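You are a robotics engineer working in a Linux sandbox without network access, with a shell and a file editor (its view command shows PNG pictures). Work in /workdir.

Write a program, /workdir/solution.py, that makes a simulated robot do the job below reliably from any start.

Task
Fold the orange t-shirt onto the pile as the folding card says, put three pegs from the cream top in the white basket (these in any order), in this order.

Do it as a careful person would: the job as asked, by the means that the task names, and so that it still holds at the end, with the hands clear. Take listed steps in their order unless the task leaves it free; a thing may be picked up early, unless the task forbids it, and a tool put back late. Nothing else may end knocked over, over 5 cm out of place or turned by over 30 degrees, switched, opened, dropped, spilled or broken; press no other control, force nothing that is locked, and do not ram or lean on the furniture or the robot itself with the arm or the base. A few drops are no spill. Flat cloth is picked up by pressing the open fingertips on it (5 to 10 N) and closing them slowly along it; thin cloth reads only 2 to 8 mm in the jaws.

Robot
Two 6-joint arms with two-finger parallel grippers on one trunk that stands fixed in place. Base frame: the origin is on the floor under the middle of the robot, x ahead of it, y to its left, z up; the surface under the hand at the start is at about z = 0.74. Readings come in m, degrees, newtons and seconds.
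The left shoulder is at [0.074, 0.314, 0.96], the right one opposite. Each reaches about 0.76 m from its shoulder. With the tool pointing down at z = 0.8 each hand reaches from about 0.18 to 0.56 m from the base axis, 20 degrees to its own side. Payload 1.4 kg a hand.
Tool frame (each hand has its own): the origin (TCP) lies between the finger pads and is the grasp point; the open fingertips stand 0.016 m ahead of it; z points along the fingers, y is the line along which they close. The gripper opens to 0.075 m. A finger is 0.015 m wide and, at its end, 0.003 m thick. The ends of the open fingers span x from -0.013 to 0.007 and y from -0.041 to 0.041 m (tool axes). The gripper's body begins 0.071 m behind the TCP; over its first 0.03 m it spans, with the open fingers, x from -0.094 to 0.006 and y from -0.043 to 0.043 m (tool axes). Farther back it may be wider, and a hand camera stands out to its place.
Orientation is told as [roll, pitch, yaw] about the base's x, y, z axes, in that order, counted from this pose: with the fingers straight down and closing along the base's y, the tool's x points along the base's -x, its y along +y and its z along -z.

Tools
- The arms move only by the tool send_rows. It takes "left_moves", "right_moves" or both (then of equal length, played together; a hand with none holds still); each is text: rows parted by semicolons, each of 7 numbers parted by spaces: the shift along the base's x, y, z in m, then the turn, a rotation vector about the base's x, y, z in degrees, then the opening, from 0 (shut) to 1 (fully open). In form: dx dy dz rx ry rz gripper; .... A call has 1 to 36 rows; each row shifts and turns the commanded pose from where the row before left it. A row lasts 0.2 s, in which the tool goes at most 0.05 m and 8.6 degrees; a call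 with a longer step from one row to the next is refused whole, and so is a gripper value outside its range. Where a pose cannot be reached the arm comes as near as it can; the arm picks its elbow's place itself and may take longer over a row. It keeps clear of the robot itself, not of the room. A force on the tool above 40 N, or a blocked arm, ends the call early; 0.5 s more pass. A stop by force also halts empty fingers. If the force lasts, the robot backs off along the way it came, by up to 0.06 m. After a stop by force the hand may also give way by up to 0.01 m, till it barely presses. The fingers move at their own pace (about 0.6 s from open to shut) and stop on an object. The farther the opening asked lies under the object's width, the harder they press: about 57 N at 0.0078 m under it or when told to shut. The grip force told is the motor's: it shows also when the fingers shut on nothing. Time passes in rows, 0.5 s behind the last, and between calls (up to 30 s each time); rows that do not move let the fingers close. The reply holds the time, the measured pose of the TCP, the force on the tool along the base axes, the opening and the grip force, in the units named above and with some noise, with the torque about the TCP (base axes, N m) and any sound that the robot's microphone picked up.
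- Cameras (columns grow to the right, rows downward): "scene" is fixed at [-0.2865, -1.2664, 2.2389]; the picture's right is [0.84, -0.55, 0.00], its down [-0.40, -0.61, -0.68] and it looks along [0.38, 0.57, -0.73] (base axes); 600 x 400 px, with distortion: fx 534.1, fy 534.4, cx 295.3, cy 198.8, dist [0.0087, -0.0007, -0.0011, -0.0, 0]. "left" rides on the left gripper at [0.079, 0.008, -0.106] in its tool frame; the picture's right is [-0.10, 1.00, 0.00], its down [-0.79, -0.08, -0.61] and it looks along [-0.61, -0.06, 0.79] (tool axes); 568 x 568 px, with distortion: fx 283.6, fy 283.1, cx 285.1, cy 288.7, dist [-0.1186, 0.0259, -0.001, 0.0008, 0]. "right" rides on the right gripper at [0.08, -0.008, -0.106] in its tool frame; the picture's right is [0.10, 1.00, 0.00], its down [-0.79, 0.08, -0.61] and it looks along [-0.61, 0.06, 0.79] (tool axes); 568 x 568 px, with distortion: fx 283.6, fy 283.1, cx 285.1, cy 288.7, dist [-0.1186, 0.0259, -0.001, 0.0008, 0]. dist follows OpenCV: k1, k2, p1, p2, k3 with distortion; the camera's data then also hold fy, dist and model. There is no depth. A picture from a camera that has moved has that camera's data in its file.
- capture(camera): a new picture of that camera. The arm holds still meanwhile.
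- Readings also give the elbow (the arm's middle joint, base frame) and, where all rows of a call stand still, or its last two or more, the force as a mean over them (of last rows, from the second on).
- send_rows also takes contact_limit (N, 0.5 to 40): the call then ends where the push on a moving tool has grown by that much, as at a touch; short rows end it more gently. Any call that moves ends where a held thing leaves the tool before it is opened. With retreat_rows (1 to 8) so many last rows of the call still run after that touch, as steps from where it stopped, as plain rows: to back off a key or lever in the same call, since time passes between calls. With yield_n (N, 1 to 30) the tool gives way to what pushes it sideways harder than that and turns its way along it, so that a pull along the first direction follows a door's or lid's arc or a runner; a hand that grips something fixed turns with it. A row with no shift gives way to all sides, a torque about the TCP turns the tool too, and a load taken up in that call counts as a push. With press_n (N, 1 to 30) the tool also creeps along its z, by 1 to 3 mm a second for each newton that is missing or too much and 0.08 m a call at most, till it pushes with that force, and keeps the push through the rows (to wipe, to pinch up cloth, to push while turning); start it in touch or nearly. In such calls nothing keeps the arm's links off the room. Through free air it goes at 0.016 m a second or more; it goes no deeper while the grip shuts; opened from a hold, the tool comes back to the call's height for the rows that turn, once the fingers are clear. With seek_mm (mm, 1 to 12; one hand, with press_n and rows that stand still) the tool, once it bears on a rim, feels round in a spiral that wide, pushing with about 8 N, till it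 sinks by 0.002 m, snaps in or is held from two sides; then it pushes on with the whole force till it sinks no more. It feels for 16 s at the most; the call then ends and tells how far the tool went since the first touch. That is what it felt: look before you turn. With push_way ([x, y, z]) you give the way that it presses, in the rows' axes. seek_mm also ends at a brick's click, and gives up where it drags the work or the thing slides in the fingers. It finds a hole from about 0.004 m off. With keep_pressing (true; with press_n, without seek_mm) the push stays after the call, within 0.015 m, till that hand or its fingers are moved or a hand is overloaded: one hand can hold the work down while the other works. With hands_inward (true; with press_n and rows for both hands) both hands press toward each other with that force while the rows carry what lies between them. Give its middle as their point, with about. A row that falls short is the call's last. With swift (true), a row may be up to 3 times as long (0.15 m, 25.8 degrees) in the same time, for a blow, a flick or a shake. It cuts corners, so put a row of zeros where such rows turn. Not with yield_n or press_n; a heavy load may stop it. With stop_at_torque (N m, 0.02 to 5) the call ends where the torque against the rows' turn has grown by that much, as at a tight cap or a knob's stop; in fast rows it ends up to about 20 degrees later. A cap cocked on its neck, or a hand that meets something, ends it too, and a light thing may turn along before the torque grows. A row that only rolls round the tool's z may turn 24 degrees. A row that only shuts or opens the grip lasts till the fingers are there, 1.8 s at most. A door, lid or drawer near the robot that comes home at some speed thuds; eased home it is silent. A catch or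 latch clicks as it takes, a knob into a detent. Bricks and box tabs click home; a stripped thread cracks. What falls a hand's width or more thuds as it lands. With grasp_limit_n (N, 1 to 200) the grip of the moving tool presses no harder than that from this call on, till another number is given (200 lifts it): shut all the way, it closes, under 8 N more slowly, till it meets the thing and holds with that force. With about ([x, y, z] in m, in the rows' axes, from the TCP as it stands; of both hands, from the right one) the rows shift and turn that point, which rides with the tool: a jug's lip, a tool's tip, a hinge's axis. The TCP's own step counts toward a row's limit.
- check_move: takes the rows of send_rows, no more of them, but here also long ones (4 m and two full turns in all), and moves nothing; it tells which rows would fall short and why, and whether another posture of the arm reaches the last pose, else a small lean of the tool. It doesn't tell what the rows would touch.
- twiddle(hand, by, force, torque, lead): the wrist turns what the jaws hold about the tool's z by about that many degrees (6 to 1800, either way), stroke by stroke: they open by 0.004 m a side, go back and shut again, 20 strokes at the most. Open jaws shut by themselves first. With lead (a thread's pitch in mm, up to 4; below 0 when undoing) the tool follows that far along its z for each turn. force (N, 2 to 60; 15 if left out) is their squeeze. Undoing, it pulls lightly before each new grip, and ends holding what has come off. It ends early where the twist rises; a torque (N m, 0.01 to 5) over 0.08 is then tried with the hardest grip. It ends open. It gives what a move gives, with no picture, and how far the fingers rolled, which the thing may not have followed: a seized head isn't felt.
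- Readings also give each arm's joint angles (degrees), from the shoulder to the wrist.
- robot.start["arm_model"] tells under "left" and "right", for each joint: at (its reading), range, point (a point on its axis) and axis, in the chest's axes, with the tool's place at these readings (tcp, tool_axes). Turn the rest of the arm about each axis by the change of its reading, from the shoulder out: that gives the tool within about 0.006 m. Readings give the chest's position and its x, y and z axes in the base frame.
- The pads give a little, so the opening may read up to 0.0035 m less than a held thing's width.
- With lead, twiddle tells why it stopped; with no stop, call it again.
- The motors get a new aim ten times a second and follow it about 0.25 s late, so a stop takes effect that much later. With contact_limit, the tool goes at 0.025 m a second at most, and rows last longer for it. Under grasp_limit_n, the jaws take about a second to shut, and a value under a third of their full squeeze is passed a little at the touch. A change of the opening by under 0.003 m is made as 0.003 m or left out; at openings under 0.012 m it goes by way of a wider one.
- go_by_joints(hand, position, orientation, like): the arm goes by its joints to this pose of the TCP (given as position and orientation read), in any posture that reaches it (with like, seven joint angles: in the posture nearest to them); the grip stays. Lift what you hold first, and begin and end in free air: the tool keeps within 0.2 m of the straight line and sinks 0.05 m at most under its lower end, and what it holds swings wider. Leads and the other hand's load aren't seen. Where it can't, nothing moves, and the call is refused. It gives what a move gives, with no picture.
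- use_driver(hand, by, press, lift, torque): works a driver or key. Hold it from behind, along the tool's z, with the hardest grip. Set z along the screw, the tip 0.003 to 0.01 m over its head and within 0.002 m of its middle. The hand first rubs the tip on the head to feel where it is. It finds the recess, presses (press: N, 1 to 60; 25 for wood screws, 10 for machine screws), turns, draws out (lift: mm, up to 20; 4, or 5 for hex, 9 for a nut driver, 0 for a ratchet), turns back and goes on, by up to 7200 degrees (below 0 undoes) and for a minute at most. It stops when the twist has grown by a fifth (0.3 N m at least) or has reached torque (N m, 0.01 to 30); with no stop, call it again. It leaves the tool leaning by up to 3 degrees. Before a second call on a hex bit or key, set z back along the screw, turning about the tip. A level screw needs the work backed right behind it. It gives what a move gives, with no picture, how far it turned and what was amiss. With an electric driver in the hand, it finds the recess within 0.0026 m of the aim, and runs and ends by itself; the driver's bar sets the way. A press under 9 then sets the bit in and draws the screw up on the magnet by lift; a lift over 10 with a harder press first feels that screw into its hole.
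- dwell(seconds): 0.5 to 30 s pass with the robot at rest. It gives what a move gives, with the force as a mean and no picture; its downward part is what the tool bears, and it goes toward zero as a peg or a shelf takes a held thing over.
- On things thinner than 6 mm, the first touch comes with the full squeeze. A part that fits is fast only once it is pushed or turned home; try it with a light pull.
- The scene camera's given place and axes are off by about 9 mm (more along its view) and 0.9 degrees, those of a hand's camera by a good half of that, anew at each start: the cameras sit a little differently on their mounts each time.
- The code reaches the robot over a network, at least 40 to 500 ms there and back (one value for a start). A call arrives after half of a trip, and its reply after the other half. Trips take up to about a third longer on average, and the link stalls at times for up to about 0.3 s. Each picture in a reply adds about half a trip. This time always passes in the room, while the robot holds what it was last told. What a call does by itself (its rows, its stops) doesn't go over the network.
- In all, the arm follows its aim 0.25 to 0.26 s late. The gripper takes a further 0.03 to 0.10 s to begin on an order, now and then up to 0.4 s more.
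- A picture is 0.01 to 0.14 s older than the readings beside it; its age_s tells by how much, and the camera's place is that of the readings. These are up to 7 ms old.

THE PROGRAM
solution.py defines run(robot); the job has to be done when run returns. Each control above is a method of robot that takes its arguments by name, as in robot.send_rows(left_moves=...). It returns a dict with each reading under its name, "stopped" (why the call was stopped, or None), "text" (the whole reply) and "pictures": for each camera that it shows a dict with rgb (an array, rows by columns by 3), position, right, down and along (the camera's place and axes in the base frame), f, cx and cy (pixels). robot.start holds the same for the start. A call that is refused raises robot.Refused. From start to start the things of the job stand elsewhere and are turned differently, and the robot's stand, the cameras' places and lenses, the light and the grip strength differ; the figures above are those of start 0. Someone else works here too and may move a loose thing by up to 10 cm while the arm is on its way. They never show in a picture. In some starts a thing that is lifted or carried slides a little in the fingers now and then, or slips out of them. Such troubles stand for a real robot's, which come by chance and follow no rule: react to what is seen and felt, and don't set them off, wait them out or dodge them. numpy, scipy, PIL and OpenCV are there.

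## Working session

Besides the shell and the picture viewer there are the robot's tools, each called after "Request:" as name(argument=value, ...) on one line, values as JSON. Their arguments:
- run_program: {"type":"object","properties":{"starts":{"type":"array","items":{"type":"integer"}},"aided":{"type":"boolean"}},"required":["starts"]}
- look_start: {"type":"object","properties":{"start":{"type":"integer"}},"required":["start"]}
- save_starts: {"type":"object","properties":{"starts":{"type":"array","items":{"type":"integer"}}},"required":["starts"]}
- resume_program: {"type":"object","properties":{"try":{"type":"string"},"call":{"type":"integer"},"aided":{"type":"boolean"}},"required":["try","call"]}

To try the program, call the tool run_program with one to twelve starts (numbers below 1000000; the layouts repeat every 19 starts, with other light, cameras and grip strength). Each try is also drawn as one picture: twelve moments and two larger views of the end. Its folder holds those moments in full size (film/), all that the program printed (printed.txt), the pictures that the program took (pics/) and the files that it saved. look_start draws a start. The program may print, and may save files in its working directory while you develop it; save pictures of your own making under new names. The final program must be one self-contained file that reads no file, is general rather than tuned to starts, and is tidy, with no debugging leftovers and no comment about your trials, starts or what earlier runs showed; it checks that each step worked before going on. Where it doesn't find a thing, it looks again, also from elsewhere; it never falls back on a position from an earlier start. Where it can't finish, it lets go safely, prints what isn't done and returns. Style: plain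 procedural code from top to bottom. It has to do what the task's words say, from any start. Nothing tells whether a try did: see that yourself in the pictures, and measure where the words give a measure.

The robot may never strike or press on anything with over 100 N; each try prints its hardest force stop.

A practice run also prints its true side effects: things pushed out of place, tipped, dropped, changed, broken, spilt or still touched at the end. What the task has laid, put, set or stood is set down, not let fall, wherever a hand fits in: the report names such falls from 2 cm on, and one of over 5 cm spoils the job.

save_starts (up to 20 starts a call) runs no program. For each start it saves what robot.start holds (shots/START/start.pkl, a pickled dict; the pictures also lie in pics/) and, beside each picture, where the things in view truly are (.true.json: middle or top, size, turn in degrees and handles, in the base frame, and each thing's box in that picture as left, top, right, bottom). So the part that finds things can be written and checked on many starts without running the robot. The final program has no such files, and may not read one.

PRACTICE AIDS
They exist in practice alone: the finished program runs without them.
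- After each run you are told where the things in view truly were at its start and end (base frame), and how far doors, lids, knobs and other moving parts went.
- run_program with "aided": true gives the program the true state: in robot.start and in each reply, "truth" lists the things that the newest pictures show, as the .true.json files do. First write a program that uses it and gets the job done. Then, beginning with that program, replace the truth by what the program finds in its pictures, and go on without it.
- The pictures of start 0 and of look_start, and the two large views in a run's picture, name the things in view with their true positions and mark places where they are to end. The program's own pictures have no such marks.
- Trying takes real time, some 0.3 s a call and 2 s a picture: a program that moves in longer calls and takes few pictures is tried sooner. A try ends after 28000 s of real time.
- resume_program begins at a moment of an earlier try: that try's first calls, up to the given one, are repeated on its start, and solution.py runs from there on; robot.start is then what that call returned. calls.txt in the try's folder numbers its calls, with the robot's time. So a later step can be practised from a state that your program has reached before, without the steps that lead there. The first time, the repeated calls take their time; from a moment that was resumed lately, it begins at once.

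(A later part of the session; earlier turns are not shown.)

```bash
cd /workdir && cat fold.py half.py
```

```text
# ---------------------------------------------------------------- finding the shirt and the pile

def find_shirt(job):
    """The flat shirt's rough frame and the pictures that show it."""
    views = []
    for x, y, z, yaw, lean in ((0.3, 0.195, 1.02, 0.35, 0.25), (0.36, 0.3, 1.04, 0.0, 0.35), (0.28, 0.36, 1.04, 0.7, 0.3)):
        views += visit(job, {hand: ([x, SIDE[hand] * y - 0.075, z], -SIDE[hand] * yaw - 0.05, lean) for hand in HANDS})
        shirt, seen = find_shape(views, orange_votes, OUTLINE, range(0, 360, 5), CLOTH)
        say("shirt seen", seen)
        if seen > 0.5:
            return shirt, views
    raise Trouble("the t-shirt is not to be seen")


def survey(job):
    """Finds the flat shirt and calibrates arms and cameras on it."""
    shirt, views = find_shirt(job)
    shirt, agreeing = calibrate(job, views, shirt)
    x, y = to_world(shirt, [0.23, 0.0])
    for dx, dy, z, yaw, lean in ((-0.10, 0.36, 0.98, 1.2, 0.2), (0.0, 0.2, 0.87, 1.0, 0.2), (-0.13, 0.15, 0.86, 0.0, 0.0),
                                 (-0.12, 0.16, 0.93, -0.5, 0.0)):
        views += visit(job, {hand: ([x + dx, y + SIDE[hand] * dy, z], -SIDE[hand] * yaw, lean) for hand in HANDS})
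        if yaw > 1.1:
            views.append(look(job, "scene"))
    shirt, agreeing = calibrate(job, views, shirt)
    spots = {hand: within_reach(job, hand, at([x - 0.08, y + SIDE[hand] * 0.12], CLOTH), tool_axes(0.0)) for hand in HANDS}
    touch_down(job, {hand: (tip[:2], axes, 0.0) for hand, (tip, axes) in spots.items()}, 8.0)
    for _ in range(3):
        light = [hand for hand in HANDS if job["reply"][hand + "_force"][2] < 6.5]
        if light:
            play(job, {hand: [(job[hand]["goal"][0] - 0.008 * UP, job[hand]["goal"][1], 0.0, 8.0)] for hand in light})
    shirt, agreeing = calibrate(job, views, shirt, [(hand, read_joints(job["reply"], hand)) for hand in HANDS])
    say("calibrated", agreeing, [true_pose(job, hand)[0] for hand in HANDS])
    lift_off(job, HANDS, 0.12)
    if sum(agreeing) < 400:
        raise Trouble("the t-shirt does not lie flat")
    job["first"], job["edge"] = shirt, to_world(shirt, OUTLINE)[:, 0].min() - 0.02
    return shirt


# ---------------------------------------------------------------- folding the sides in

# Where a side is pinched, how far inside that spot the pinch truly holds, and how far out the crease is to lie there.
HEM_GRASP = {"spot": np.array([0.013, 0.1525]), "hold": np.array([0.001, -0.032]), "crease": 0.085, "along": (-0.02, 0.2),
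             "inward": np.array([0.0, -1.0]), "slants": (0.0, 0.2, -0.2, 0.4, -0.4), "rest": 0.007}
SLEEVE_GRASP = {"spot": np.array([0.3335, 0.2385]), "hold": np.array([0.003, -0.0385]), "crease": 0.098, "along": (0.24, 0.44),
                "inward": np.array([-0.7, -0.7]), "slants": (0.28, 0.0, 0.5, -0.26, 0.7, -0.52), "rest": 0.016}


def flap_parts(shirt):
    """Which hand takes the hem's corner and which the sleeve's tip."""
    return dict(zip(HANDS, (SLEEVE_GRASP, HEM_GRASP) if np.sin(shirt[2]) > 0 else (HEM_GRASP, SLEEVE_GRASP)))


def flap_grasp(job, shirt, side, hand, part, attempt):
    """The pinch nearest to the hem's corner or the sleeve's tip that the hand reaches; farther in at each attempt."""
    best = (np.inf, None)
    end = to_world(shirt, (part["spot"] + part["hold"]) * [1, -side] + [0, side * (2 * part["crease"] - 0.04)])
    for inset in np.arange(0.012 * attempt, 0.06, 0.004):
        xy = to_world(shirt, (part["spot"] + inset * part["inward"]) * [1, side])
        for slant in part["slants"]:
            cost = 40 * inset + 0.7 * abs(slant - part["slants"][0])
            found = level_pinch(job, hand, xy, shirt[2] - side * slant, end) if cost < best[0] else None
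            if found and cost + found[0] < best[0]:
                inward = found[1][:2, 1] * np.sign(found[1][:2, 1] @ (to_world(shirt, MIDDLE) - xy))
                best = (cost + found[0], (xy, rolled(found[1], inward, 0.05), PINCH))
                note = (hand, inset, slant, "lean", round(np.degrees(found[0])), "yaw", round(np.degrees(bearing(found[1][:, 1])) - 90))  # dev
    if best[1] is None:
        raise Trouble("a side of the t-shirt is out of reach")
    say("grasp", *note)
    return best[1]


def fold_over(job, shirt, side, parts):
    """Lifts these parts of one side and lays them over onto the back; returns the frame that the shirt is drawn to."""
    flip = np.array([1, side])
    places = pinch(job, list(parts), lambda hand, attempt: flap_grasp(job, shirt, side, hand, parts[hand], attempt))
    paths = {hand: [] for hand in parts}
    for hand, part in parts.items():
        start = to_frame(shirt, true_pose(job, hand)[0]) * flip
        held = to_frame(shirt, places[hand][0]) * flip + part["hold"]
        axis, upright = part["crease"] + 0.010, tool_axes(bearing(places[hand][1][:, 1]) - np.pi / 2)
        for t in np.linspace(0.2, np.pi, 14):
            share = t / np.pi
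            r = (start[1] - axis) * (1 - share) + max(held[1] - part["crease"], 0.02) * share
            uv = np.array([start[0] * (1 - share) + held[0] * share, axis + r * np.cos(t)])
            z = 0.007 + (0.7 * (1 - 0.28 * share) * r + 0.008) * np.sin(t) + (part["rest"] - 0.007) * share ** 3
            axes = between((0, places[hand][1], 0), (0, upright, 0), share)[1]
            paths[hand].append(within_reach(job, hand, at(to_world(shirt, uv * flip), CLOTH + z), axes, 0.8) + (0.0,))
    carry(job, paths)
    say("end", *miss(job, parts))
    onward = -side * heading(shirt[2] + np.pi / 2)
    let_go(job, list(parts), onward)
    return shirt - np.r_[0.008 * onward, 0]


def unfolded_parts(views, shirt, side):
    """The parts of this side that still lie outside the crease, each with its outermost spot."""
    parts = {}
    for hand, part in flap_parts(shirt).items():
        points = grid(shirt, part["along"], sorted((side * 0.13, side * (part["spot"][1] + 0.02))), 0.004)
        votes = sum(sample(view, orange_votes(view), points, CLOTH + 0.005) for view in views)
        uv = to_frame(shirt, points[votes > 0.5]) * [1, side]
        say("unfolded", hand, len(uv))
        if len(uv) > 30:
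            spot = uv[np.argmax(uv @ [-0.2 * (part is HEM_GRASP), 1])] + [0.01 * (part is HEM_GRASP), -0.014]
            parts[hand] = dict(part, spot=spot, inward=np.array([0.0, -1.0]))
    return parts


def fold_side(job, shirt, side, outline, sides=None):
    """Folds this side in till nothing of it lies outside; the shirt is then known by these sides of the outline."""
    parts = flap_parts(shirt)
    for _ in range(3):
        shirt = fold_over(job, shirt, side, parts)
        views = overview(job, to_world(shirt, MIDDLE))
        shirt = track(views, shirt, outline, sides)[0]
        parts = unfolded_parts(views, shirt, side)
        if not parts:
            return shirt, views
    raise Trouble("a side of the t-shirt does not stay folded in")


def place_for_far_flap(job, shirt, side, shape):
    """A free place for the shirt, as near to the robot as can be, where both hands reach its far side."""
    home, square, best = to_world(shirt, MIDDLE), np.sign(np.sin(shirt[2])) * np.pi / 2, (np.inf, None)
    points = filled(shape)
    for swing in (0.0, 0.12, 0.24, 0.36):
        for y in home[1] + np.arange(-0.04, 0.201, 0.02):
            frame = frame_at([0.0, y], shirt[2] + wrap(square * (1 + swing / (np.pi / 2)) - shirt[2]))
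            frame[0] += max(job["edge"] + 0.005, 0.218) - to_world(frame, shape)[:, 0].min()
            far = max(np.linalg.norm(to_world(frame, part["spot"] * [1, -side]) - job[hand]["base"])
                      for hand, part in flap_parts(frame).items())
            cost = (8 * max(far - 0.55, 0.0) + 0.6 * abs(y - home[1]) + 0.5 * swing
                    + max(crowding(job, things_on_table(job), to_world(between, points)) for between in ((frame + shirt) / 2, frame)))
            best = min(best, (cost, frame), key=lambda pair: pair[0])
    say("far flap place", best[0], to_world(best[1], MIDDLE) - home, np.degrees(best[1][2]))
    return best[1]


def measure_strip(views, shirt):
    """The frame of the shirt with both sides folded in, from the middle of its hem along its middle line, and its
    width at the shoulders."""
    shirt = track(views, shirt, STRIP, heights=STRIP_HEIGHTS)[0]
    left, right = fold_line(views, shirt, 1), fold_line(views, shirt, -1)
    say("WIDTH", (left + right)([0, 0.42]))
    middle = (left - right) / 2
    return np.r_[to_world(shirt, [0, middle(0)]), shirt[2] + np.arctan(middle(1) - middle(0))], (left + right)(0.41)


def fold_sides(job, shirt):
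    """Folds the near side in, draws the shirt nearer and folds the far side in."""
    stage("flat")
    views = overview(job, to_world(shirt, MIDDLE))
    shirt = track(views, find_near(job, views, shirt, OUTLINE, CLOTH), OUTLINE)[0]
    side = np.sign(to_frame(shirt, np.zeros(2))[1])
    rest = clip_outline(OUTLINE, side, 0.04)
    flat_sides = sides_within(rest, side, 0.04)
    stage("near")
    shirt, views = fold_side(job, shirt, side, rest, flat_sides)
    near = fold_line(views, shirt, side)
    say("NEAR", near([0, 0.42]))
    mark(job, "near", shirt=shirt)
    goal = place_for_far_flap(job, shirt, side, clip_outline(OUTLINE, side, HALF_WIDTH))
    spots = {hand: 0.34 if part is SLEEVE_GRASP else 0.05 for hand, part in flap_parts(shirt).items()}
    slide(job, {hand: ([u, side * (near(u) - 0.03)], -SIDE[hand], 0.0) for hand, u in spots.items()}, frames_between(shirt, goal))
    stage("slid")
    shirt = track(overview(job, to_world(goal, MIDDLE)), goal, rest, flat_sides)[0]
    say("SLID", (shirt - goal) * 1000)
    mark(job, "slid", shirt=shirt)
    stage("far")
    shirt, views = fold_side(job, shirt, -side, STRIP)
    strip = measure_strip(views, shirt)[0]
    mark(job, "far", shirt=strip)
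    return strip


# ---------------------------------------------------------------- folding along the length

def from_other_end(strip):
    """The strip's frame counted from the shoulders instead of the hem, or back again."""
    return np.r_[to_world(strip, [SHOULDERS, 0]), wrap(strip[2] + np.pi)]


def side_by_side(frame, u, z, lean=0.45, v=SHOULDER_GRIP[1]):
    """Both hands over the strip's edges, leaning away from each other."""
    return {hand: (at(to_world(frame, [u, SIDE[hand] * v]), z), tool_axes(frame[2] - SIDE[hand] * np.pi / 2, lean))
            for hand in HANDS}


def turning_hands(first):
    """The hand nearer to the strip's shoulders and the one nearer to its hem."""
    return ("right", "left") if np.sin(first[2]) > 0 else ("left", "right")


def hem_hold(job, first, goal):
    """The spot, as near to the hem as the reach allows, by which to turn the strip, and how far off it comes to lie."""
    near, far = turning_hands(first)
    for spot in np.linspace([0.34, 0.045], [0.26, 0.01], 5) * [1, SIDE[near]]:
        distance = np.linalg.norm(to_world(goal, spot) - job[far]["base"])
        if distance < 0.63:
            break
    return spot, distance


def folding_place(job, first):
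    """A free place for the strip, shoulders toward the robot, where both hands reach well."""
    home, best = to_world(first, MIDDLE), (np.inf, None)
    points = filled(STRIP)
    for angle in np.arange(-0.15, 0.46, 0.15) * -np.sign(home[1]):
        for y in home[1] + np.arange(-0.04, 0.161, 0.02) * -np.sign(home[1]):
            frame = frame_at([0.0, y], angle)
            frame[0] += max(job["edge"] + 0.015 - to_world(frame, STRIP)[:, 0].min(),
                            0.25 - min(tip[0] for tip, _ in side_by_side(frame, SHOULDER_GRIP[0], CLOTH).values()))
            spot, distance = hem_hold(job, first, frame)
            cost = (0.3 * abs(angle) + 0.6 * abs(y - home[1]) + 2 * (0.34 - spot[0]) + 20 * max(distance - 0.63, 0.0)
                    + max(crowding(job, things_on_table(job), to_world(step, points)) for step in turning(first, frame)[3::3] + [frame]))
            if cost < best[0]:
                cost += max(strain(job, side_by_side(frame, SHOULDER_GRIP[0], CLOTH)), strain(job, side_by_side(frame, 0.33, CLOTH + 0.03)))
                best = min(best, (cost, frame), key=lambda pair: pair[0])
    if best[1] is None:
        raise Trouble("there is no place within reach to fold the t-shirt")
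    say("folding place", best[0], best[1], to_world(best[1], MIDDLE) - home, hem_hold(job, first, best[1]))
    return best[1]


def turning(first, last):
    return frames_between(first, last, lead=lambda share: np.sin(share * np.pi / 2))


def steady_yaw(job, hand, spot, first, last):
    """The yaw to begin with so that the wrist has most room to turn with the cloth."""
    return np.mean([bearing(to_world(frame, spot) - job[hand]["base"]) for frame in (first, last)]) - wrap(last[2] - first[2]) / 2


def turn_strip(job, strip):
    """Slides the strip round till its shoulders are toward the robot; returns its frame, counted from them, and their width."""
    strip = from_other_end(strip)
    goal = folding_place(job, strip)
    near, far = turning_hands(strip)
    spots = ((near, [0.11, SIDE[near] * 0.058], 0.4), (far, hem_hold(job, strip, goal)[0], 0.0))
    stage("turned")
    for _ in range(3):
        slide(job, {hand: (spot, steady_yaw(job, hand, spot, strip, goal), lean) for hand, spot, lean in spots},
              turning(strip, goal), CLOTH + 0.002)
        views = overview(job, to_world(goal, [0.12, 0]))
        strip, width = measure_strip(views, find_near(job, views, from_other_end(goal), STRIP, STRIP_HEIGHTS[1]))
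        strip = from_other_end(strip)
        say("TURNED", (strip - goal) * 1000)
        if np.linalg.norm(strip[:2] - goal[:2]) < 0.045 and abs(wrap(strip[2] - goal[2])) < 0.2:
            return strip, width
    raise Trouble("the t-shirt does not turn round")


def shoulder_grasp(job, strip, v, hand, attempt):
    """A pinch of all layers at this hand's shoulder of the strip, leaning no more than the reach asks."""
    poses = [side_by_side(strip, SHOULDER_GRIP[0] + 0.002 * attempt, CLOTH, lean, v)[hand] for lean in np.arange(0.42, 0.78, 0.04)]
    poses = [(tip, rolled(axes, heading(strip[2]), VAR["shoulder roll"])) for tip, axes in poses]
    tip, axes = within_reach(job, hand, *max(poses, key=lambda pose: min(inverse(job[hand], *pose)[1], 0.07)))
    return tip[:2], axes, 0.044


def half_fold(job, strip, width):
    """Lifts the shoulders, which draws the hem nearer, and lays them over the hem; returns the packet's frame."""
    v = np.clip(width / 2 - 0.025, 0.064, 0.074)
    pinch(job, HANDS, lambda hand, attempt: shoulder_grasp(job, strip, v, hand, attempt), 0.0024)
    held = {hand: true_pose(job, hand) for hand in HANDS}
    first = np.mean([to_frame(strip, tip)[0] for tip, _ in held.values()])
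    landing = VAR["landing"]
    way = [(first, z) for z in np.linspace(0.014, VAR["h"], 9)]
    for share in np.sin(np.linspace(0, 1.2, 17)[1:]) / np.sin(1.2):
        way.append((first + share * (landing - first), 0.017 + (VAR["h"] - 0.017) * (1 - share ** VAR["power"])))
    paths = {hand: [] for hand in HANDS}
    for i, (u, z) in enumerate(way, 1):
        for hand, (tip, axes) in side_by_side(strip, u, CLOTH + z, 0.44, v + VAR["spread"] * min(i / 8, 1)).items():
            axes = between(held[hand] + (0,), (tip, axes, 0), min(i / 4, 1))[1]
            paths[hand].append(within_reach(job, hand, tip, axes, 0.7) + (0.0,))
    if not (carry(job, paths) and holding(job, HANDS)):
        raise Trouble("the shoulders could not be laid over the hem")
    say("half end", *miss(job, HANDS))
    let_go(job, HANDS, heading(strip[2]))
    return np.r_[to_world(strip, [landing - 0.185, 0]), strip[2]]
```

```bash
cd /workdir && cat xfer.py exp.py dev.py
```

```text
# ---------------------------------------------------------------- onto the pile

def print_patches(view, packet, z):
    """The coloured patches of the print on a folded shirt, each as u and v in its frame and the number of its colour."""
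    points = grid(packet, (0.01, 0.16), (-0.13, 0.13), 0.0015)
    r, g, b = np.moveaxis(sample(view, smooth(view), points, z), -1, 0)
    kinds = (b > 0.55 * r) * (1 + (g > 0.8 * r) + (g > 1.2 * r))
    patches = []
    for kind in (1, 2, 3):
        mask = cv2.morphologyEx((kinds == kind).astype(np.uint8), cv2.MORPH_OPEN, np.ones((3, 3), np.uint8))
        _, labels, stats, _ = cv2.connectedComponentsWithStats(mask)
        patches += [np.r_[to_frame(packet, points[labels == label]).mean(0), kind]
                    for label, (left, top, width, height, area) in enumerate(stats[1:], 1)
                    if 35 < area < 300 and min(left, top) > 0 and left + width < mask.shape[1] and top + height < mask.shape[0]]
    return np.array(patches).reshape(-1, 3)


def measure_packet(job, packet):
    """The folded shirt's frame, from the middle of its fold toward its collar, how far out its right edge lies, and its print."""
    views = overview(job, to_world(packet, PACKET_MIDDLE))
    fitted, agreeing = track(views, packet, PACKET, np.array([True, False, True, True]), PACKET_HEIGHTS)
    left, right = (fold_line(views, fitted, side, 0.2, PACKET_HEIGHTS) for side in (1, -1))
    patches = np.vstack([print_patches(view, fitted, TABLE + 0.02) for view in views])
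    say("PACKET", fitted, (fitted - packet) * 1000, agreeing, left([0, 0.2]), right([0, 0.2]), len(patches))
    if len(patches) < 4:
        raise Trouble("the t-shirt has not folded with its print on top")
    return fitted, right(PACKET_MIDDLE[0]), patches


def trailing(packet, goal):
    """Frames through which the packet trails, right side first, from the one frame to the other."""
    axle = np.array([PACKET_MIDDLE[0], TRAIL])
    a, b = to_world(packet, axle), to_world(goal, axle)
    span = np.linalg.norm(b - a)
    points = np.array([a, a + span / 3 * heading(packet[2] - np.pi / 2), b - span / 3 * heading(goal[2] - np.pi / 2), b])
    frames = []
    for share in np.linspace(0, 1, int(span / 0.02) + 2):
        p = points
        while len(p) > 2:
            p = (1 - share) * p[:-1] + share * p[1:]
        angle = bearing(p[1] - p[0]) + np.pi / 2
        frames.append(np.r_[(1 - share) * p[0] + share * p[1] - to_world(np.array([0, 0, angle]), axle), angle])
    return frames


def lining_up_place(job, packet, goal):
    """A place that both hands reach, from which a gentle curve leads onto the pile."""
    home, best = to_world(packet, PACKET_MIDDLE), (np.inf, None)
    points = filled(PACKET)
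    for distance in np.arange(0.34, 0.66, 0.03):
        for bend in np.arange(-0.6, 0.61, 0.1):
            middle = to_world(goal, PACKET_MIDDLE) + distance * heading(goal[2] + np.pi / 2 + bend / 2)
            frame = frame_at(middle, goal[2] + bend, PACKET_MIDDLE)
            cost = 0.25 * abs(bend) / distance + 1.5 * np.linalg.norm(middle - home) + 0.5 * abs(wrap(frame[2] - packet[2]))
            if cost < best[0]:
                cost += max(crowding(job, things_on_table(job)[1:], to_world(between, points)) for between in trailing(frame, goal)[:-8:3])
                cost += strain(job, side_by_side(frame, PACKET_MIDDLE[0], CLOTH))
                best = min(best, (cost, frame), key=lambda pair: pair[0])
    say("lining up", best[0], best[1], (best[1] - packet) * 1000, "bend", wrap(best[1][2] - goal[2]), "distance", np.linalg.norm(best[1][:2] - goal[:2]))
    return best[1]


def line_up(job, packet, goal):
    place = lining_up_place(job, packet, goal)
    slide(job, {hand: ([PACKET_MIDDLE[0], SIDE[hand] * 0.066], packet[2] - SIDE[hand] * np.pi / 2, 0.45) for hand in HANDS},
          frames_between(packet, place, PACKET_MIDDLE), CLOTH + 0.004, 0.06, 0.06)
    return place


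def towing_lean(job, spot, packet, goal):
    """How far the fingers have to lean ahead to reach this spot of the packet, here and on the pile."""
    stations = ((packet, CLOTH), (packet, CLOTH + 0.06), (goal, PILE_TOP), (goal, PILE_TOP + 0.06))
    return next((lean for lean in np.arange(0, 0.5, 0.04) if all(
        reaches(job, "right", at(to_world(frame, spot), z), tool_axes(frame[2], lean), 0.07) for frame, z in stations)), 0.5)


def side_grasp(packet, right_edge, lean, attempt):
    """A pinch of all layers at the packet's right edge, where it trails straight behind the hand."""
    opening = 0.04 + 0.003 * attempt
    spot = [VAR["tow u"] + 0.015 * lean, -right_edge - 0.005 + opening / 2]
    axes = rolled(tool_axes(packet[2], lean), heading(packet[2] + np.pi / 2), 0.12)
    return to_world(packet, spot), axes, opening


def measure_pile(job, packet):
    """Looks at the pile again. Its edges show the lowest shirt, its print the top one, and its turn is taken between them."""
    for height in (0.34, 0.34, 0.4):
        view = look_at(job, "right", job["pile"][:2], job["pile"][2], height)
        found, seen = find_shape([view], orange_votes, PILE, range(-45, 46, 5), TABLE + 0.025, to_world(packet, PACKET))
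        pile, agreeing = track([view], found, PILE, heights=PILE_HEIGHTS)
        patches = print_patches(view, on_pile(pile), PILE_TOP)
        say("PILE", pile, (pile - job["pile"]) * 1000, agreeing, (pile - true_pile(job)) * 1000, seen, len(patches), len(patches) > 3 and np.polyfit(patches[:, 1], patches[:, 0], 1))
        if len(patches) > 3:
            pile[2] -= 0.6 * np.clip(np.polyfit(patches[:, 1], patches[:, 0], 1)[0], -0.1, 0.1)
        if seen > 0.4:
            moved, job["pile"] = np.linalg.norm(pile[:2] - job["pile"][:2]), pile
            if moved < 0.04:
                return
    raise Trouble("the pile is not to be seen")


def on_pile(pile):
    """The frame of a packet that lies square on the pile."""
    return np.r_[to_world(pile, [-0.112, 0]), pile[2]]


def tow(job, packet, right_edge):
    """Takes the packet by the middle of its right side, draws it up onto the pile and lays that side down.

    Tells whether the pinch held when it was first lifted; if not, the packet still lies about where it lay.
    """
    hand, lift = "right", VAR["lift"]
    goal = np.r_[to_world(on_pile(job["pile"]), [0, -SPRING_BACK]), job["pile"][2]]
    lean = towing_lean(job, [PACKET_MIDDLE[0], 0.015 - right_edge], packet, goal)
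    say("tow lean", lean)
    xy = pinch(job, [hand], lambda _, attempt: side_grasp(packet, right_edge, lean, attempt), 0.0048, CLOTH + 0.002, 0.06)[hand][0]
    spot = to_frame(packet, xy)

    def pose(frame, short, z, grip=0.0):
        return within_reach(job, hand, at(to_world(frame, spot + [0, short]), z), tool_axes(frame[2], lean), 0.9) + (grip,)

    frames = trailing(packet, np.r_[to_world(goal, [0, 0.55 * lift]), goal[2]])
    path = [pose(frame, 0, min(TABLE + 0.02 * i, PILE_TOP + lift)) for i, frame in enumerate(frames[1:], 1)]
    carry(job, {hand: path[:3]})
    if not holding(job, [hand], 0.002):
        put_down(job, hand, CLOTH + 0.015)
        return False
    carry(job, {hand: path[3:] + path[-1:]})
    say("towed", *miss(job, [hand]))
    trim(job, [hand], np.array([0.7, 0.7, 0.3]))
    snap(job, "tow", "right")
    start = to_frame(goal, job[hand]["goal"][0])[1] - spot[1]
    carry(job, {hand: [pose(goal, start * (1 - share), PILE_TOP + lift - share * (lift - 0.012)) for share in np.linspace(0, 1, 7)[1:]]})
    say("laid", *miss(job, [hand]))
    if not holding(job, [hand]):
        raise Trouble("the folded t-shirt has slipped out of the fingers")
    carry(job, {hand: [pose(goal, -d, PILE_TOP + z, grip) for d, z, grip in (
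        (0, 0.012, 0.2), (0.002, 0.014, 0.4), (0.004, 0.016, 0.55), (0.008, 0.018, 0.55), (0.014, 0.03, 0.55), (0.016, 0.07, 0.55))]})
    return True


def pat(job, hand, frame, spots, floor):
    """Presses the cloth down with the open fingertips at these spots of the frame."""
    legs = []
    for spot in spots:
        tip, axes = within_reach(job, hand, at(to_world(frame, spot), floor), tool_axes(frame[2]))
        above = within_reach(job, hand, tip + 0.055 * UP, axes) + (0.7,)
        legs += [(FAST, {hand: above}), (0.02, {hand: (tip, axes, 0.7)}), (FAST, {}), (FAST, {hand: above})]
    move(job, *legs)


def packet_on_pile(job, patches):
    """Where the packet lies on the pile, judged by the patches of its print."""
    goal = on_pile(job["pile"])
    for height in (0.34, 0.4):
        now = print_patches(look_at(job, "right", job["pile"][:2], job["pile"][2], height), goal, PILE_TOP + 0.018)
        if len(now) < 3:
            continue
        middle, change = np.r_[patches[:, :2].mean(0), 0], np.zeros(3)
        for near in (0.04, 0.02, 0.01, 0.006):
            placed = to_world(middle + change, patches[:, :2] - middle[:2])
            gaps = np.linalg.norm(placed[:, None] - now[:, :2], axis=-1) + (patches[:, 2:] != now[:, 2])
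            weight, lever = 1 / (1 + (gaps.min(1) / near) ** 2), placed - (middle + change)[:2]
            slope = np.vstack([np.c_[weight, 0 * weight, -weight * lever[:, 1]], np.c_[0 * weight, weight, weight * lever[:, 0]]])
            change += np.linalg.lstsq(slope, ((now[gaps.argmin(1), :2] - placed).T * weight).ravel(), rcond=None)[0]
        say("print gaps", gaps.min(1) * 1000)
        if np.median(gaps.min(1)) < 0.008:
            return np.r_[to_world(goal, to_world(middle + change, -middle[:2])), goal[2] + change[2]]
    raise Trouble("the t-shirt does not lie on the pile with its print on top")


def square_up(job, patches):
    """Presses on the packet and shifts and turns it till it lies square on the pile; tells whether it does."""
    goal = on_pile(job["pile"])
    for attempt in range(4):
        packet = packet_on_pile(job, patches)
        off = np.abs(to_frame(goal, to_world(packet, PACKET)) - PACKET).max()
        say("SQUARE", round(off * 1000), (to_frame(goal, to_world(packet, PACKET_MIDDLE)) - PACKET_MIDDLE) * 1000, (packet[2] - goal[2]) * 1000, "true", true_on_pile(), "pile", (true_pile(job) - job["pile"]) * 1000)
        if off < VAR["off"] + 0.002 * attempt or attempt == 3:
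            return off < 0.02
        yaw = steady_yaw(job, "right", PACKET_MIDDLE, packet, goal)
        slide(job, {"right": (PACKET_MIDDLE, yaw, 0.0)}, frames_between(packet, goal, PACKET_MIDDLE), PILE_TOP + VAR["twist z"], 0.072, 0.05)


def lay_on_pile(job, packet):
    """Lines the packet up beside the pile, tows it onto the pile, pats it flat and squares it up."""
    stage("packet")
    packet = measure_packet(job, packet)[0]
    mark(job, "half", shirt=packet)
    packet = line_up(job, packet, on_pile(job["pile"]))
    for _ in range(3):
        stage("staged")
        packet, right_edge, patches = measure_packet(job, packet)
        mark(job, "staged", shirt=packet)
        stage("pile")
        park(job, ["left"])
        measure_pile(job, packet)
        if tow(job, packet, right_edge):
            break
    else:
        raise Trouble("the folded t-shirt slips out of the fingers")
    stage("done")  # dev
    look_at(job, "right", job["pile"][:2], job["pile"][2])  # dev
    mark(job, "done", pile=job["pile"])
    pat(job, "right", job["pile"], [[0, -0.05], [0, 0], [0, 0.05], [-0.075, 0.045], [-0.075, -0.045], [0.07, -0.045], [0.07, 0.045]],
        PILE_TOP + 0.002)
    stage("patted")
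    mark(job, "patted", pile=job["pile"])
    if not square_up(job, patches):
        print("Not done well: the t-shirt does not lie square on the pile.")


BASE = {"shoulder roll": 0.06, "h": 0.22, "landing": 0.288, "power": 3.0, "spread": 0.004, "lift": 0.10, "tow u": 0.11, "off": 0.005, "twist z": 0.006, "cloth": True}
VARIANTS = {}


def run(robot):
    job = begin(robot)
    VAR.update(BASE, **VARIANTS.get(start_number(), {}))
    say("variant", VAR)
    shirt = survey(job)
    job["true0"] = truth_frame(truth("orange t-shirt"))
    stage("around")
    find_things(job, shirt)
    say("ROUGH PILE", (job["pile"] - true_pile(job)) * 1000)
    mark(job, "survey", shirt=shirt)
    if VAR["cloth"]:
        strip, width = turn_strip(job, fold_sides(job, shirt))
        mark(job, "turned", shirt=strip)
        lay_on_pile(job, half_fold(job, strip, width))
    gather_pegs(job)
    park(job, HANDS)


# ================================================================ development only
import os, pickle, time, sys, traceback
np.set_printoptions(precision=4, suppress=True, linewidth=200)
LOG, T0, JOB = [], time.time(), {}
def say(*a):
    with open("say.txt", "a") as f: print(*a, file=f)
class Spy:
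    def __init__(self, robot):
        self.robot, self.start, self.n, self.refused = robot, robot.start, 0, robot.Refused
        self.Refused = robot.Refused
        LOG.append(("start", {}, robot.start))
    def __getattr__(self, name):
        def call(**kw):
            r = getattr(self.robot, name)(**kw); self.n += 1
            LOG.append((name, kw, r))
            if "t" in r:
                extra = [l for l in r["text"].split("\n") if any(w in l for w in ("reach", "sound", "heard", "itself", "left the", "slid"))]
                say(f"  #{self.n} {name} {[k for k in kw if 'moves' not in k]} t={r['t']} wall={time.time()-T0:.0f} stop={r['stopped']}", *[f"| {h[0]} {r[h+'_position']} F{r[h+'_force']} w{r[h+'_width']} {r[h+'_gripper_force']}" for h in HANDS if h + "_moves" in kw], *extra)
            return r
        return call
def start_number():
    return int(os.getcwd().split("start")[-1].split("_")[0])
def truth(name):
    for _, _, r in LOG[::-1]:
        for t in r.get("truth", []):
            if t["name"] == name and "centre" in t: return t
def truth_frame(T):
    c = np.array(T['own_corners'])[:, :2]; o = (c[0] + c[1]) / 2; u = (c[2] + c[3]) / 2 - o
    v = (c[0] - c[1]) + (c[3] - c[2]); u2 = np.array([v[1], -v[0]]); u = u2 * np.sign(u2 @ u)
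    return np.r_[o, bearing(u)]
SHOTS, STAGE = [], ["survey"]
def stage(tag): STAGE[0] = tag
def snap(job, tag, *names):
    for n in names: keep(look(job, n), tag=tag)
def keep(*views, tag=None):
    for v in views: SHOTS.append((tag or STAGE[0], {k: x for k, x in v.items() if k not in ("smooth", "edges", "tint")}))
def miss(job, hands):
    out = []
    for h in hands:
        tip, axes = true_pose(job, h)
        out += [h[0], np.round((tip - job[h]["goal"][0]) * 1000, 1), "rot", np.round(np.degrees(axes.T @ turn_vector(axes @ job[h]["goal"][1].T)), 1)]
    return out
def as_mine(job, t, turn_by=0):
    return np.r_[to_world(job["first"], to_frame(job["true0"], np.array((t.get("centre") or t["top"])[:2]))), wrap(np.radians(t["yaw"] + turn_by) + wrap(job["first"][2] - job["true0"][2]))]
def all_truth(): return [t for _, _, r in LOG for t in r.get("truth", [])]
def true_pile(job):
    T = [t for t in all_truth() if t["name"] == "folded orange t-shirt" and "centre" in t and t["centre"][2] > 0.76]
    return as_mine(job, T[-1], 90) if T and "true0" in job else np.zeros(3)
def true_on_pile():
    A = [t for t in all_truth() if "centre" in t]; P = [t for t in A if t["name"] == "folded orange t-shirt" and t["centre"][2] > .76]; S = [t for t in A if t["name"] == "orange t-shirt"][-1]
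    if not P: return None
    f = np.r_[P[-1]["centre"][:2], np.radians(P[-1]["yaw"] + 90)]; C = 1000 * to_frame(f, np.array(S["corners"])); C = C[np.argsort(np.arctan2(C[:, 1], C[:, 0]))]
    return (1000 * to_frame(f, np.array(S["centre"]))).round().tolist(), round(1000 * bearing(C[1] - C[0] + C[2] - C[3])), round(1000 * (bearing(C[3] - C[0]) - np.pi / 2)), "top", round(1000 * (S["top_z"] - .782))
def true_peg(job, found):
    T = [as_mine(job, t) for t in LOG[-1][2].get("truth", []) if t["name"] == "peg"]
    return min([(found - t)[:2] * 1000 for t in T], key=np.linalg.norm) if T else None
def mark(job, tag, **extra):
    state = {k: v for k, v in job.items() if k not in ("robot", "reply", "opening views")}
    pickle.dump((job["robot"].n, state, extra), open(f"mark_{tag}.pkl", "wb"))
    say("MARK", tag, "call", job["robot"].n)
_run = run
def run(robot):
    try:
        _run(Spy(robot))
    except Exception:
        say(traceback.format_exc()); print(traceback.format_exc()[-300:])
    finally:
        pickle.dump(SHOTS, open("shots.pkl", "wb"))
        pickle.dump([(a, b, {k: v for k, v in c.items() if k != "pictures"}) for a, b, c in LOG], open("log.pkl", "wb"))
def mock_patch(m):
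    global track, fold_line, find_shape, blue_things
    fold_line = lambda *a, **k: np.poly1d([0.092])
    track = lambda views, frame, *a, **k: (frame, 100)
    _find = find_shape
    find_shape = lambda views, votes, outline, *a: (m.pile, 1.0) if outline is PILE else (m.basket, 1.0) if outline is BASKET else _find(views, votes, outline, *a)
    blue_things = lambda view: [(p.copy(), PEG) for p in m.pegs] + m.trays
    global unfolded_parts, print_patches, find_near, within_reach, true_on_pile
    unfolded_parts = lambda *a: {}
    true_on_pile = lambda: 0
    print_patches = lambda view, f, z: np.c_[np.full(6, 0.07 + 0.01 * (z > 0.79)), np.linspace(-0.06, 0.06, 6), [1, 2, 3, 1, 2, 3]]
    find_near = lambda job, views, frame, *a: frame
    _within = within_reach
    def within_reach(job, hand, tip, axes, *a):
        out = _within(job, hand, tip, axes, *a); caller = sys._getframe(1).f_code.co_name; gap = np.linalg.norm(out[0] - tip)
        if gap > 0.005 and caller in ("place", "pose", "fold_over", "half_fold", "shoulder_grasp", "pat"):
            m.short[STAGE[0], caller, hand] = max(round(gap * 1000), m.short.get((STAGE[0], caller, hand), 0))
        return out
    m.short = {}
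    global set_down
    _set = set_down
    def set_down(job, *a):
        p = _set(job, *a); m.pegs[m.last] = p.copy(); return p
    global pick_peg
    _pick = pick_peg
    def pick_peg(job, hand, peg):
        m.last = int(np.argmin([np.linalg.norm((p - peg)[:2]) for p in m.pegs])); m.width = 0.012; return _pick(job, hand, peg)
```

```bash
cd /workdir && cat pegs.py
```

```text
# ---------------------------------------------------------------- the pegs

def hand_points(tip, axes, opening):
    """Points on the fingers, the gripper's body and its camera."""
    fingers = [[x, side * (opening / 2 + 0.004 + 0.2 * back), -back] for back in np.arange(0, 0.085, 0.012)
               for x in (-0.013 - 0.3 * back, 0.007) for side in (-1, 1)]
    body = [[x, y, -0.087] for x in np.linspace(-0.094, 0.006, 6) for y in (-0.048, 0, 0.048)]
    camera = [[x, y, -0.1] for x in (0.04, 0.06, 0.08, 0.104) for y in (-0.026, 0, 0.026)]
    return tip + np.array(fingers + body + camera) @ axes.T


def boxes_around(job, peg=None):
    """All that stands on the table but this peg, as (frame, half length and half width, top)."""
    basket, (length, width) = job["basket"], BASKET[1] - 0.005
    walls = [(np.r_[to_world(basket, middle), basket[2]], np.array(half), BASKET_RIM) for side in (-1, 1)
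             for middle, half in (([side * length, 0], [0.006, width]), ([0, side * width], [length, 0.006]))]
    return (walls + [(job["pile"], PILE[1] + 0.01, PILE_TOP + 0.045)] + [thing + (TABLE + 0.03,) for thing in job["others"]]
            + [(other, PEG, TABLE + 0.016) for other in job["pegs"] if other is not peg])


def room_for(boxes, points):
    return min(np.c_[np.abs(to_frame(frame, points)) - half, points[:, 2] - top].max(1).min() for frame, half, top in boxes)


def peg_grasp(job, hand, peg):
    """The pose that takes the peg by its sides, keeping off its neighbours and off whatever stands beyond it."""
    boxes, best = boxes_around(job, peg), (np.inf, None)
    far = np.linalg.norm(job["basket"][:2] - job["left"]["base"])
    later_lean = np.clip(4 * (far - 0.52), 0, 0.7) if hand == "left" else 0.0
    ways = [(0.6 * abs(lean - later_lean) + 3 * abs(roll) + 1.2 * abs(skew) + 25 * abs(along), yaw + skew, lean, roll, along)
            for yaw in (peg[2], peg[2] + np.pi) for skew in (0, -0.25, 0.25, -0.5, 0.5) for lean in np.arange(-0.6, 0.71, 0.1)
            for roll in np.arange(-0.3, 0.31, 0.1) for along in (0, -0.015, 0.015)]
    for cost, yaw, lean, roll, along in sorted(ways):
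        tip, axes = at(to_world(peg, [along, 0]), TABLE + 0.001), tool_axes(yaw, lean, roll)
        if cost < best[0] and reaches(job, hand, tip, axes, 0.09) and reaches(job, hand, tip + 0.04 * UP, axes):
            points = hand_points(tip, axes, PEG_OPENING)
            beyond = np.maximum((points - tip)[:, :2] * [1, SIDE[hand]], 0).max(0)
            outermost = [peg[0] > 0.42, SIDE[hand] * (peg[1] - to_world(job["first"], MIDDLE)[1]) > 0.5]
            cost += 80 * max(0.0, 0.01 - room_for(boxes, points)) + 15 * np.maximum(beyond - 0.05, 0) @ outermost
            best = min(best, (cost, (tip, axes)), key=lambda pair: pair[0])
    say("peg grasp", hand, peg, best[0])
    if best[1] is None:
        raise Trouble("a peg is out of reach")
    return best[1]


def over(job, hand, tip, axes, height):
    return within_reach(job, hand, at(tip, TABLE + height), axes, 0.8)


def still_there(job, hand, peg):
    """Looks at the peg from where the hand is, notes its place and tells whether it lies about as was thought."""
    view = look(job, hand)
    keep(view, tag="peg")
    seen = [frame for frame, half in blue_things(view) if 0.018 < half[0] < 0.052 and half[1] < 0.022
            and not in_basket(job, frame) and np.linalg.norm(frame[:2] - peg[:2]) < 0.16]
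    if not seen:
        say("peg not seen")
        return False
    found = min(seen, key=lambda frame: np.linalg.norm(frame[:2] - peg[:2]))
    change = np.r_[found[:2] - peg[:2], wrap(found[2] - peg[2], np.pi)]
    say("peg seen", found, change * 1000)
    peg += change
    return np.linalg.norm(change[:2]) < 0.02 and abs(change[2]) < 0.25


def approach_peg(job, hand, peg):
    """Brings the open fingers low over the peg, looking at it on the way; returns the pose that takes it."""
    for _ in range(4):
        travel(job, {hand: over(job, hand, *peg_grasp(job, hand, peg), 0.11) + (PEG_OPENING / FULL_OPEN,)})
        if still_there(job, hand, peg):
            (tip, axes), before = peg_grasp(job, hand, peg), peg.copy()
            travel(job, {hand: over(job, hand, tip, axes, 0.08) + (PEG_OPENING / FULL_OPEN,)})
            move(job, (0.03, {hand: over(job, hand, tip, axes, 0.04) + (None,)}))
            if still_there(job, hand, peg):
                return tip + at(peg - before, lowest_corner(axes, PEG_OPENING)), axes
            lift_off(job, [hand], 0.07)
    raise Trouble("a peg is not where it was")


def pick_peg(job, hand, peg):
    """Takes the peg and lifts it; returns its outline in the tool's axes."""
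    feel_down(job, hand, *approach_peg(job, hand, peg), PEG_OPENING / FULL_OPEN)
    tip, axes = job[hand]["goal"]
    if abs(axes[2, 1]) > 0.08:
        play(job, {hand: [(tip - abs(axes[2, 1]) * (PEG_OPENING - opening) * 0.7 * UP, axes, opening / FULL_OPEN)
                          for opening in (0.034, 0.026)]})
    shut(job, [hand], 30)
    tip, axes = true_pose(job, hand)
    say("peg held", job["reply"][hand + "_width"], job["reply"][hand + "_gripper_force"], *miss(job, [hand]))
    if not 0.006 < job["reply"][hand + "_width"] < 0.024:
        raise Trouble("the fingers missed a peg")
    move(job, (0.025, {hand: over(job, hand, tip, axes, 0.04) + (0.0,)}), (FAST, {hand: over(job, hand, tip, axes, 0.11) + (0.0,)}))
    job["pegs"] = [other for other in job["pegs"] if other is not peg]
    frame, level = np.r_[tip[:2], bearing(axes[:, 1]) - np.pi / 2], tip[2] - lowest_corner(axes, 2 * PEG[1])
    outline = np.array([at(to_world(frame, [u, v]), level) for u in np.linspace(-PEG[0], PEG[0], 7) for v in (-PEG[1], PEG[1])])
    return (outline - tip) @ axes


def in_basket(job, peg):
    return clearance([(job["basket"], BASKET[1])], peg[None, :2]) < 0


def leaning_to(job, hand, tip, axes):
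    """The axes leaned away from the arm's base just enough to reach this place; None if that is not enough."""
    across = np.cross(at(unit(tip[:2] - job[hand]["base"]), 0), UP)
    leaned = (turn(lean * across) @ axes for lean in np.arange(0, 0.91, 0.05))
    return next((axes for axes in leaned if reaches(job, hand, tip, axes, 0.07)), None)


def resting_pose(job, hand, outline, spots, floor):
    """The pose that lets the held peg down most gently at one of the spots, with the hand clear of all else."""
    boxes, best = boxes_around(job), (np.inf, None)
    normal = np.linalg.svd(outline - outline.mean(0))[2][2]
    level = turn(np.arccos(abs(normal[2])) * unit(np.cross(normal * -np.sign(normal[2]), [0, 0, -1])))
    for rank, spot in enumerate(spots):
        for swing in (0, 0.4, -0.4, 0.8, -0.8, 1.2, -1.2, 1.55, -1.55):
            cost, yaw = 0.0015 * rank + 0.05 * abs(swing), bearing(spot - job[hand]["base"]) + swing
            axes = leaning_to(job, hand, at(spot, floor), tool_axes(yaw) @ level) if cost < best[0] else None
            if axes is None:
                continue
            peg, fingers = at(spot, 0) + outline @ axes.T, hand_points(at(spot, 0), axes, 0.03)
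            points = np.vstack([fingers, peg * [1, 1, 0]])
            z = max([floor + 0.001 - peg[:, 2].mean(), TABLE - fingers[:, 2].min()]
                    + [top + 0.003 - np.min(points[np.all(np.abs(to_frame(frame, points)) < half + 0.013, axis=1), 2], initial=1)
                       for frame, half, top in boxes])
            drop = z + peg[:, 2].mean() - floor
            if drop < 0.035:
                best = min(best, (cost + 30 * drop + 8 * np.ptp(peg[:, 2]), (at(spot, z), axes), drop, np.ptp(peg[:, 2])), key=lambda pair: pair[0])
    say("resting", hand, best[0], best[1] and (best[1][0], "drop", round(best[2] * 1000), "tilt", round(best[3] * 1000), "lean", round(np.degrees(np.arccos(-best[1][1][2, 2]))), "yaw", round(np.degrees(bearing(best[1][1][:, 1])) - 90)))
    return best[1]


def check_held(job, hand):
    if not holding(job, [hand], 0.005):
        raise Trouble("a peg has slipped out of the fingers")


def set_down(job, hand, outline, tip, axes):
    """Lowers the held peg toward this pose till it rests, lets go and rises; returns the peg's frame."""
    check_held(job, hand)
    feel_down(job, hand, tip, axes, 0.0)
    check_held(job, hand)
    play(job, {hand: [job[hand]["goal"] + (grip,) for grip in (0.25, 0.4, 0.4)]})
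    say("set down", (true_pose(job, hand)[0] - tip) * 1000)
    move(job, (0.025, {hand: over(job, hand, tip, axes, 0.06) + (0.4,)}), (FAST, {hand: over(job, hand, tip, axes, 0.12) + (0.4,)}))
    job["pegs"].append(np.r_[tip[:2], bearing(axes @ (outline[-1] - outline[1]))])
    return job["pegs"][-1]


def basket_spots(job, hand):
    spots = grid(job["basket"], (-0.06, 0.061), (-0.072, 0.073), 0.012).reshape(-1, 2)
    return sorted(spots, key=lambda spot: np.linalg.norm(spot - job["basket"][:2]) + 0.3 * np.linalg.norm(spot - job[hand]["base"]))


def put_in_basket(job, hand, outline):
    """Takes the held peg over the basket, makes sure that the basket is still there and lays the peg in it."""
    for _ in range(3):
        pose = resting_pose(job, hand, outline, basket_spots(job, hand), BASKET_FLOOR)
        if pose is None:
            raise Trouble("the basket is out of reach")
        travel(job, {hand: over(job, hand, *pose, 0.12) + (0.0,)})
        check_held(job, hand)
        view = look(job, hand)
        keep(view, tag="basket")
        basket, seen = find_basket(job, [view])
        say("basket seen", basket, seen, (basket - job["basket"]) * 1000)
        if seen < 0.3 or np.linalg.norm(basket[:2] - job["basket"][:2]) < 0.025:
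            break
        job["basket"] = basket
    set_down(job, hand, outline, *pose)


def park(job, hands):
    y = to_world(job["first"], MIDDLE)[1]
    travel(job, {hand: within_reach(job, hand, np.array([0.28, y / 2 + SIDE[hand] * 0.32, 0.98]), tool_axes(0.0)) + (1.0,) for hand in hands})


def hand_over(job, outline):
    """Lays the peg that the right hand holds on a free place that the left hand reaches."""
    things = things_on_table(job)
    spots = [np.array([x, y]) for x in np.arange(max(job["edge"] + 0.09, 0.3), 0.48, 0.03) for y in np.arange(-0.12, 0.13, 0.03)]
    spots.sort(key=lambda spot: max(np.linalg.norm(spot - job[hand]["base"]) for hand in HANDS)
               + 5 * max(0.0, 0.11 - clearance(things, spot[None])))
    pose = resting_pose(job, "right", outline, spots[:6], TABLE)
    if pose is None:
        raise Trouble("there is no free place to hand a peg over")
    travel(job, {"right": over(job, "right", *pose, 0.11) + (0.0,)})
    peg = set_down(job, "right", outline, *pose)
    park(job, ["right"])
    return peg


def bring_peg(job, peg):
    """Brings one peg into the basket, from the right hand to the left by way of the table where need be."""
    if np.linalg.norm(peg[:2] - job["left"]["base"]) > max(0.55, np.linalg.norm(peg[:2] - job["right"]["base"])):
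        park(job, ["left"])
        peg = hand_over(job, pick_peg(job, "right", peg))
    put_in_basket(job, "left", pick_peg(job, "left", peg))


def gather_pegs(job):
    """Brings pegs to the basket till three are in it and the pictures show no loose one."""
    laid = 0
    for round_ in range(7):
        stage("pegs")
        views = look_around(job, round_ // 2)
        basket, seen = find_basket(job, views)
        if seen > 0.3:
            job["basket"] = basket
        views.append(look_at(job, "left", job["basket"][:2], 0.0, 0.26))
        job["basket"], seen = find_basket(job, views)
        job["pegs"], job["others"] = find_pegs(views)
        loose = [peg for peg in job["pegs"] if not in_basket(job, peg)]
        say("ROUND", round_, job["basket"], seen, job["pegs"], len(loose))
        if seen < 0.3:
            continue
        if not loose and max(laid, len(job["pegs"])) >= 3:
            return
        park(job, HANDS)
        for peg in sorted(loose, key=lambda peg: -peg[1]):
            try:
                bring_peg(job, peg)
                laid += 1
            except Trouble as trouble:
                print("Trying again:", trouble)
                say("TROUBLE", trouble, traceback.format_exc()[-900:])
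                for hand in HANDS:
                    put_down(job, hand, TABLE)
                break
    raise Trouble("not all three pegs are in the basket")
```

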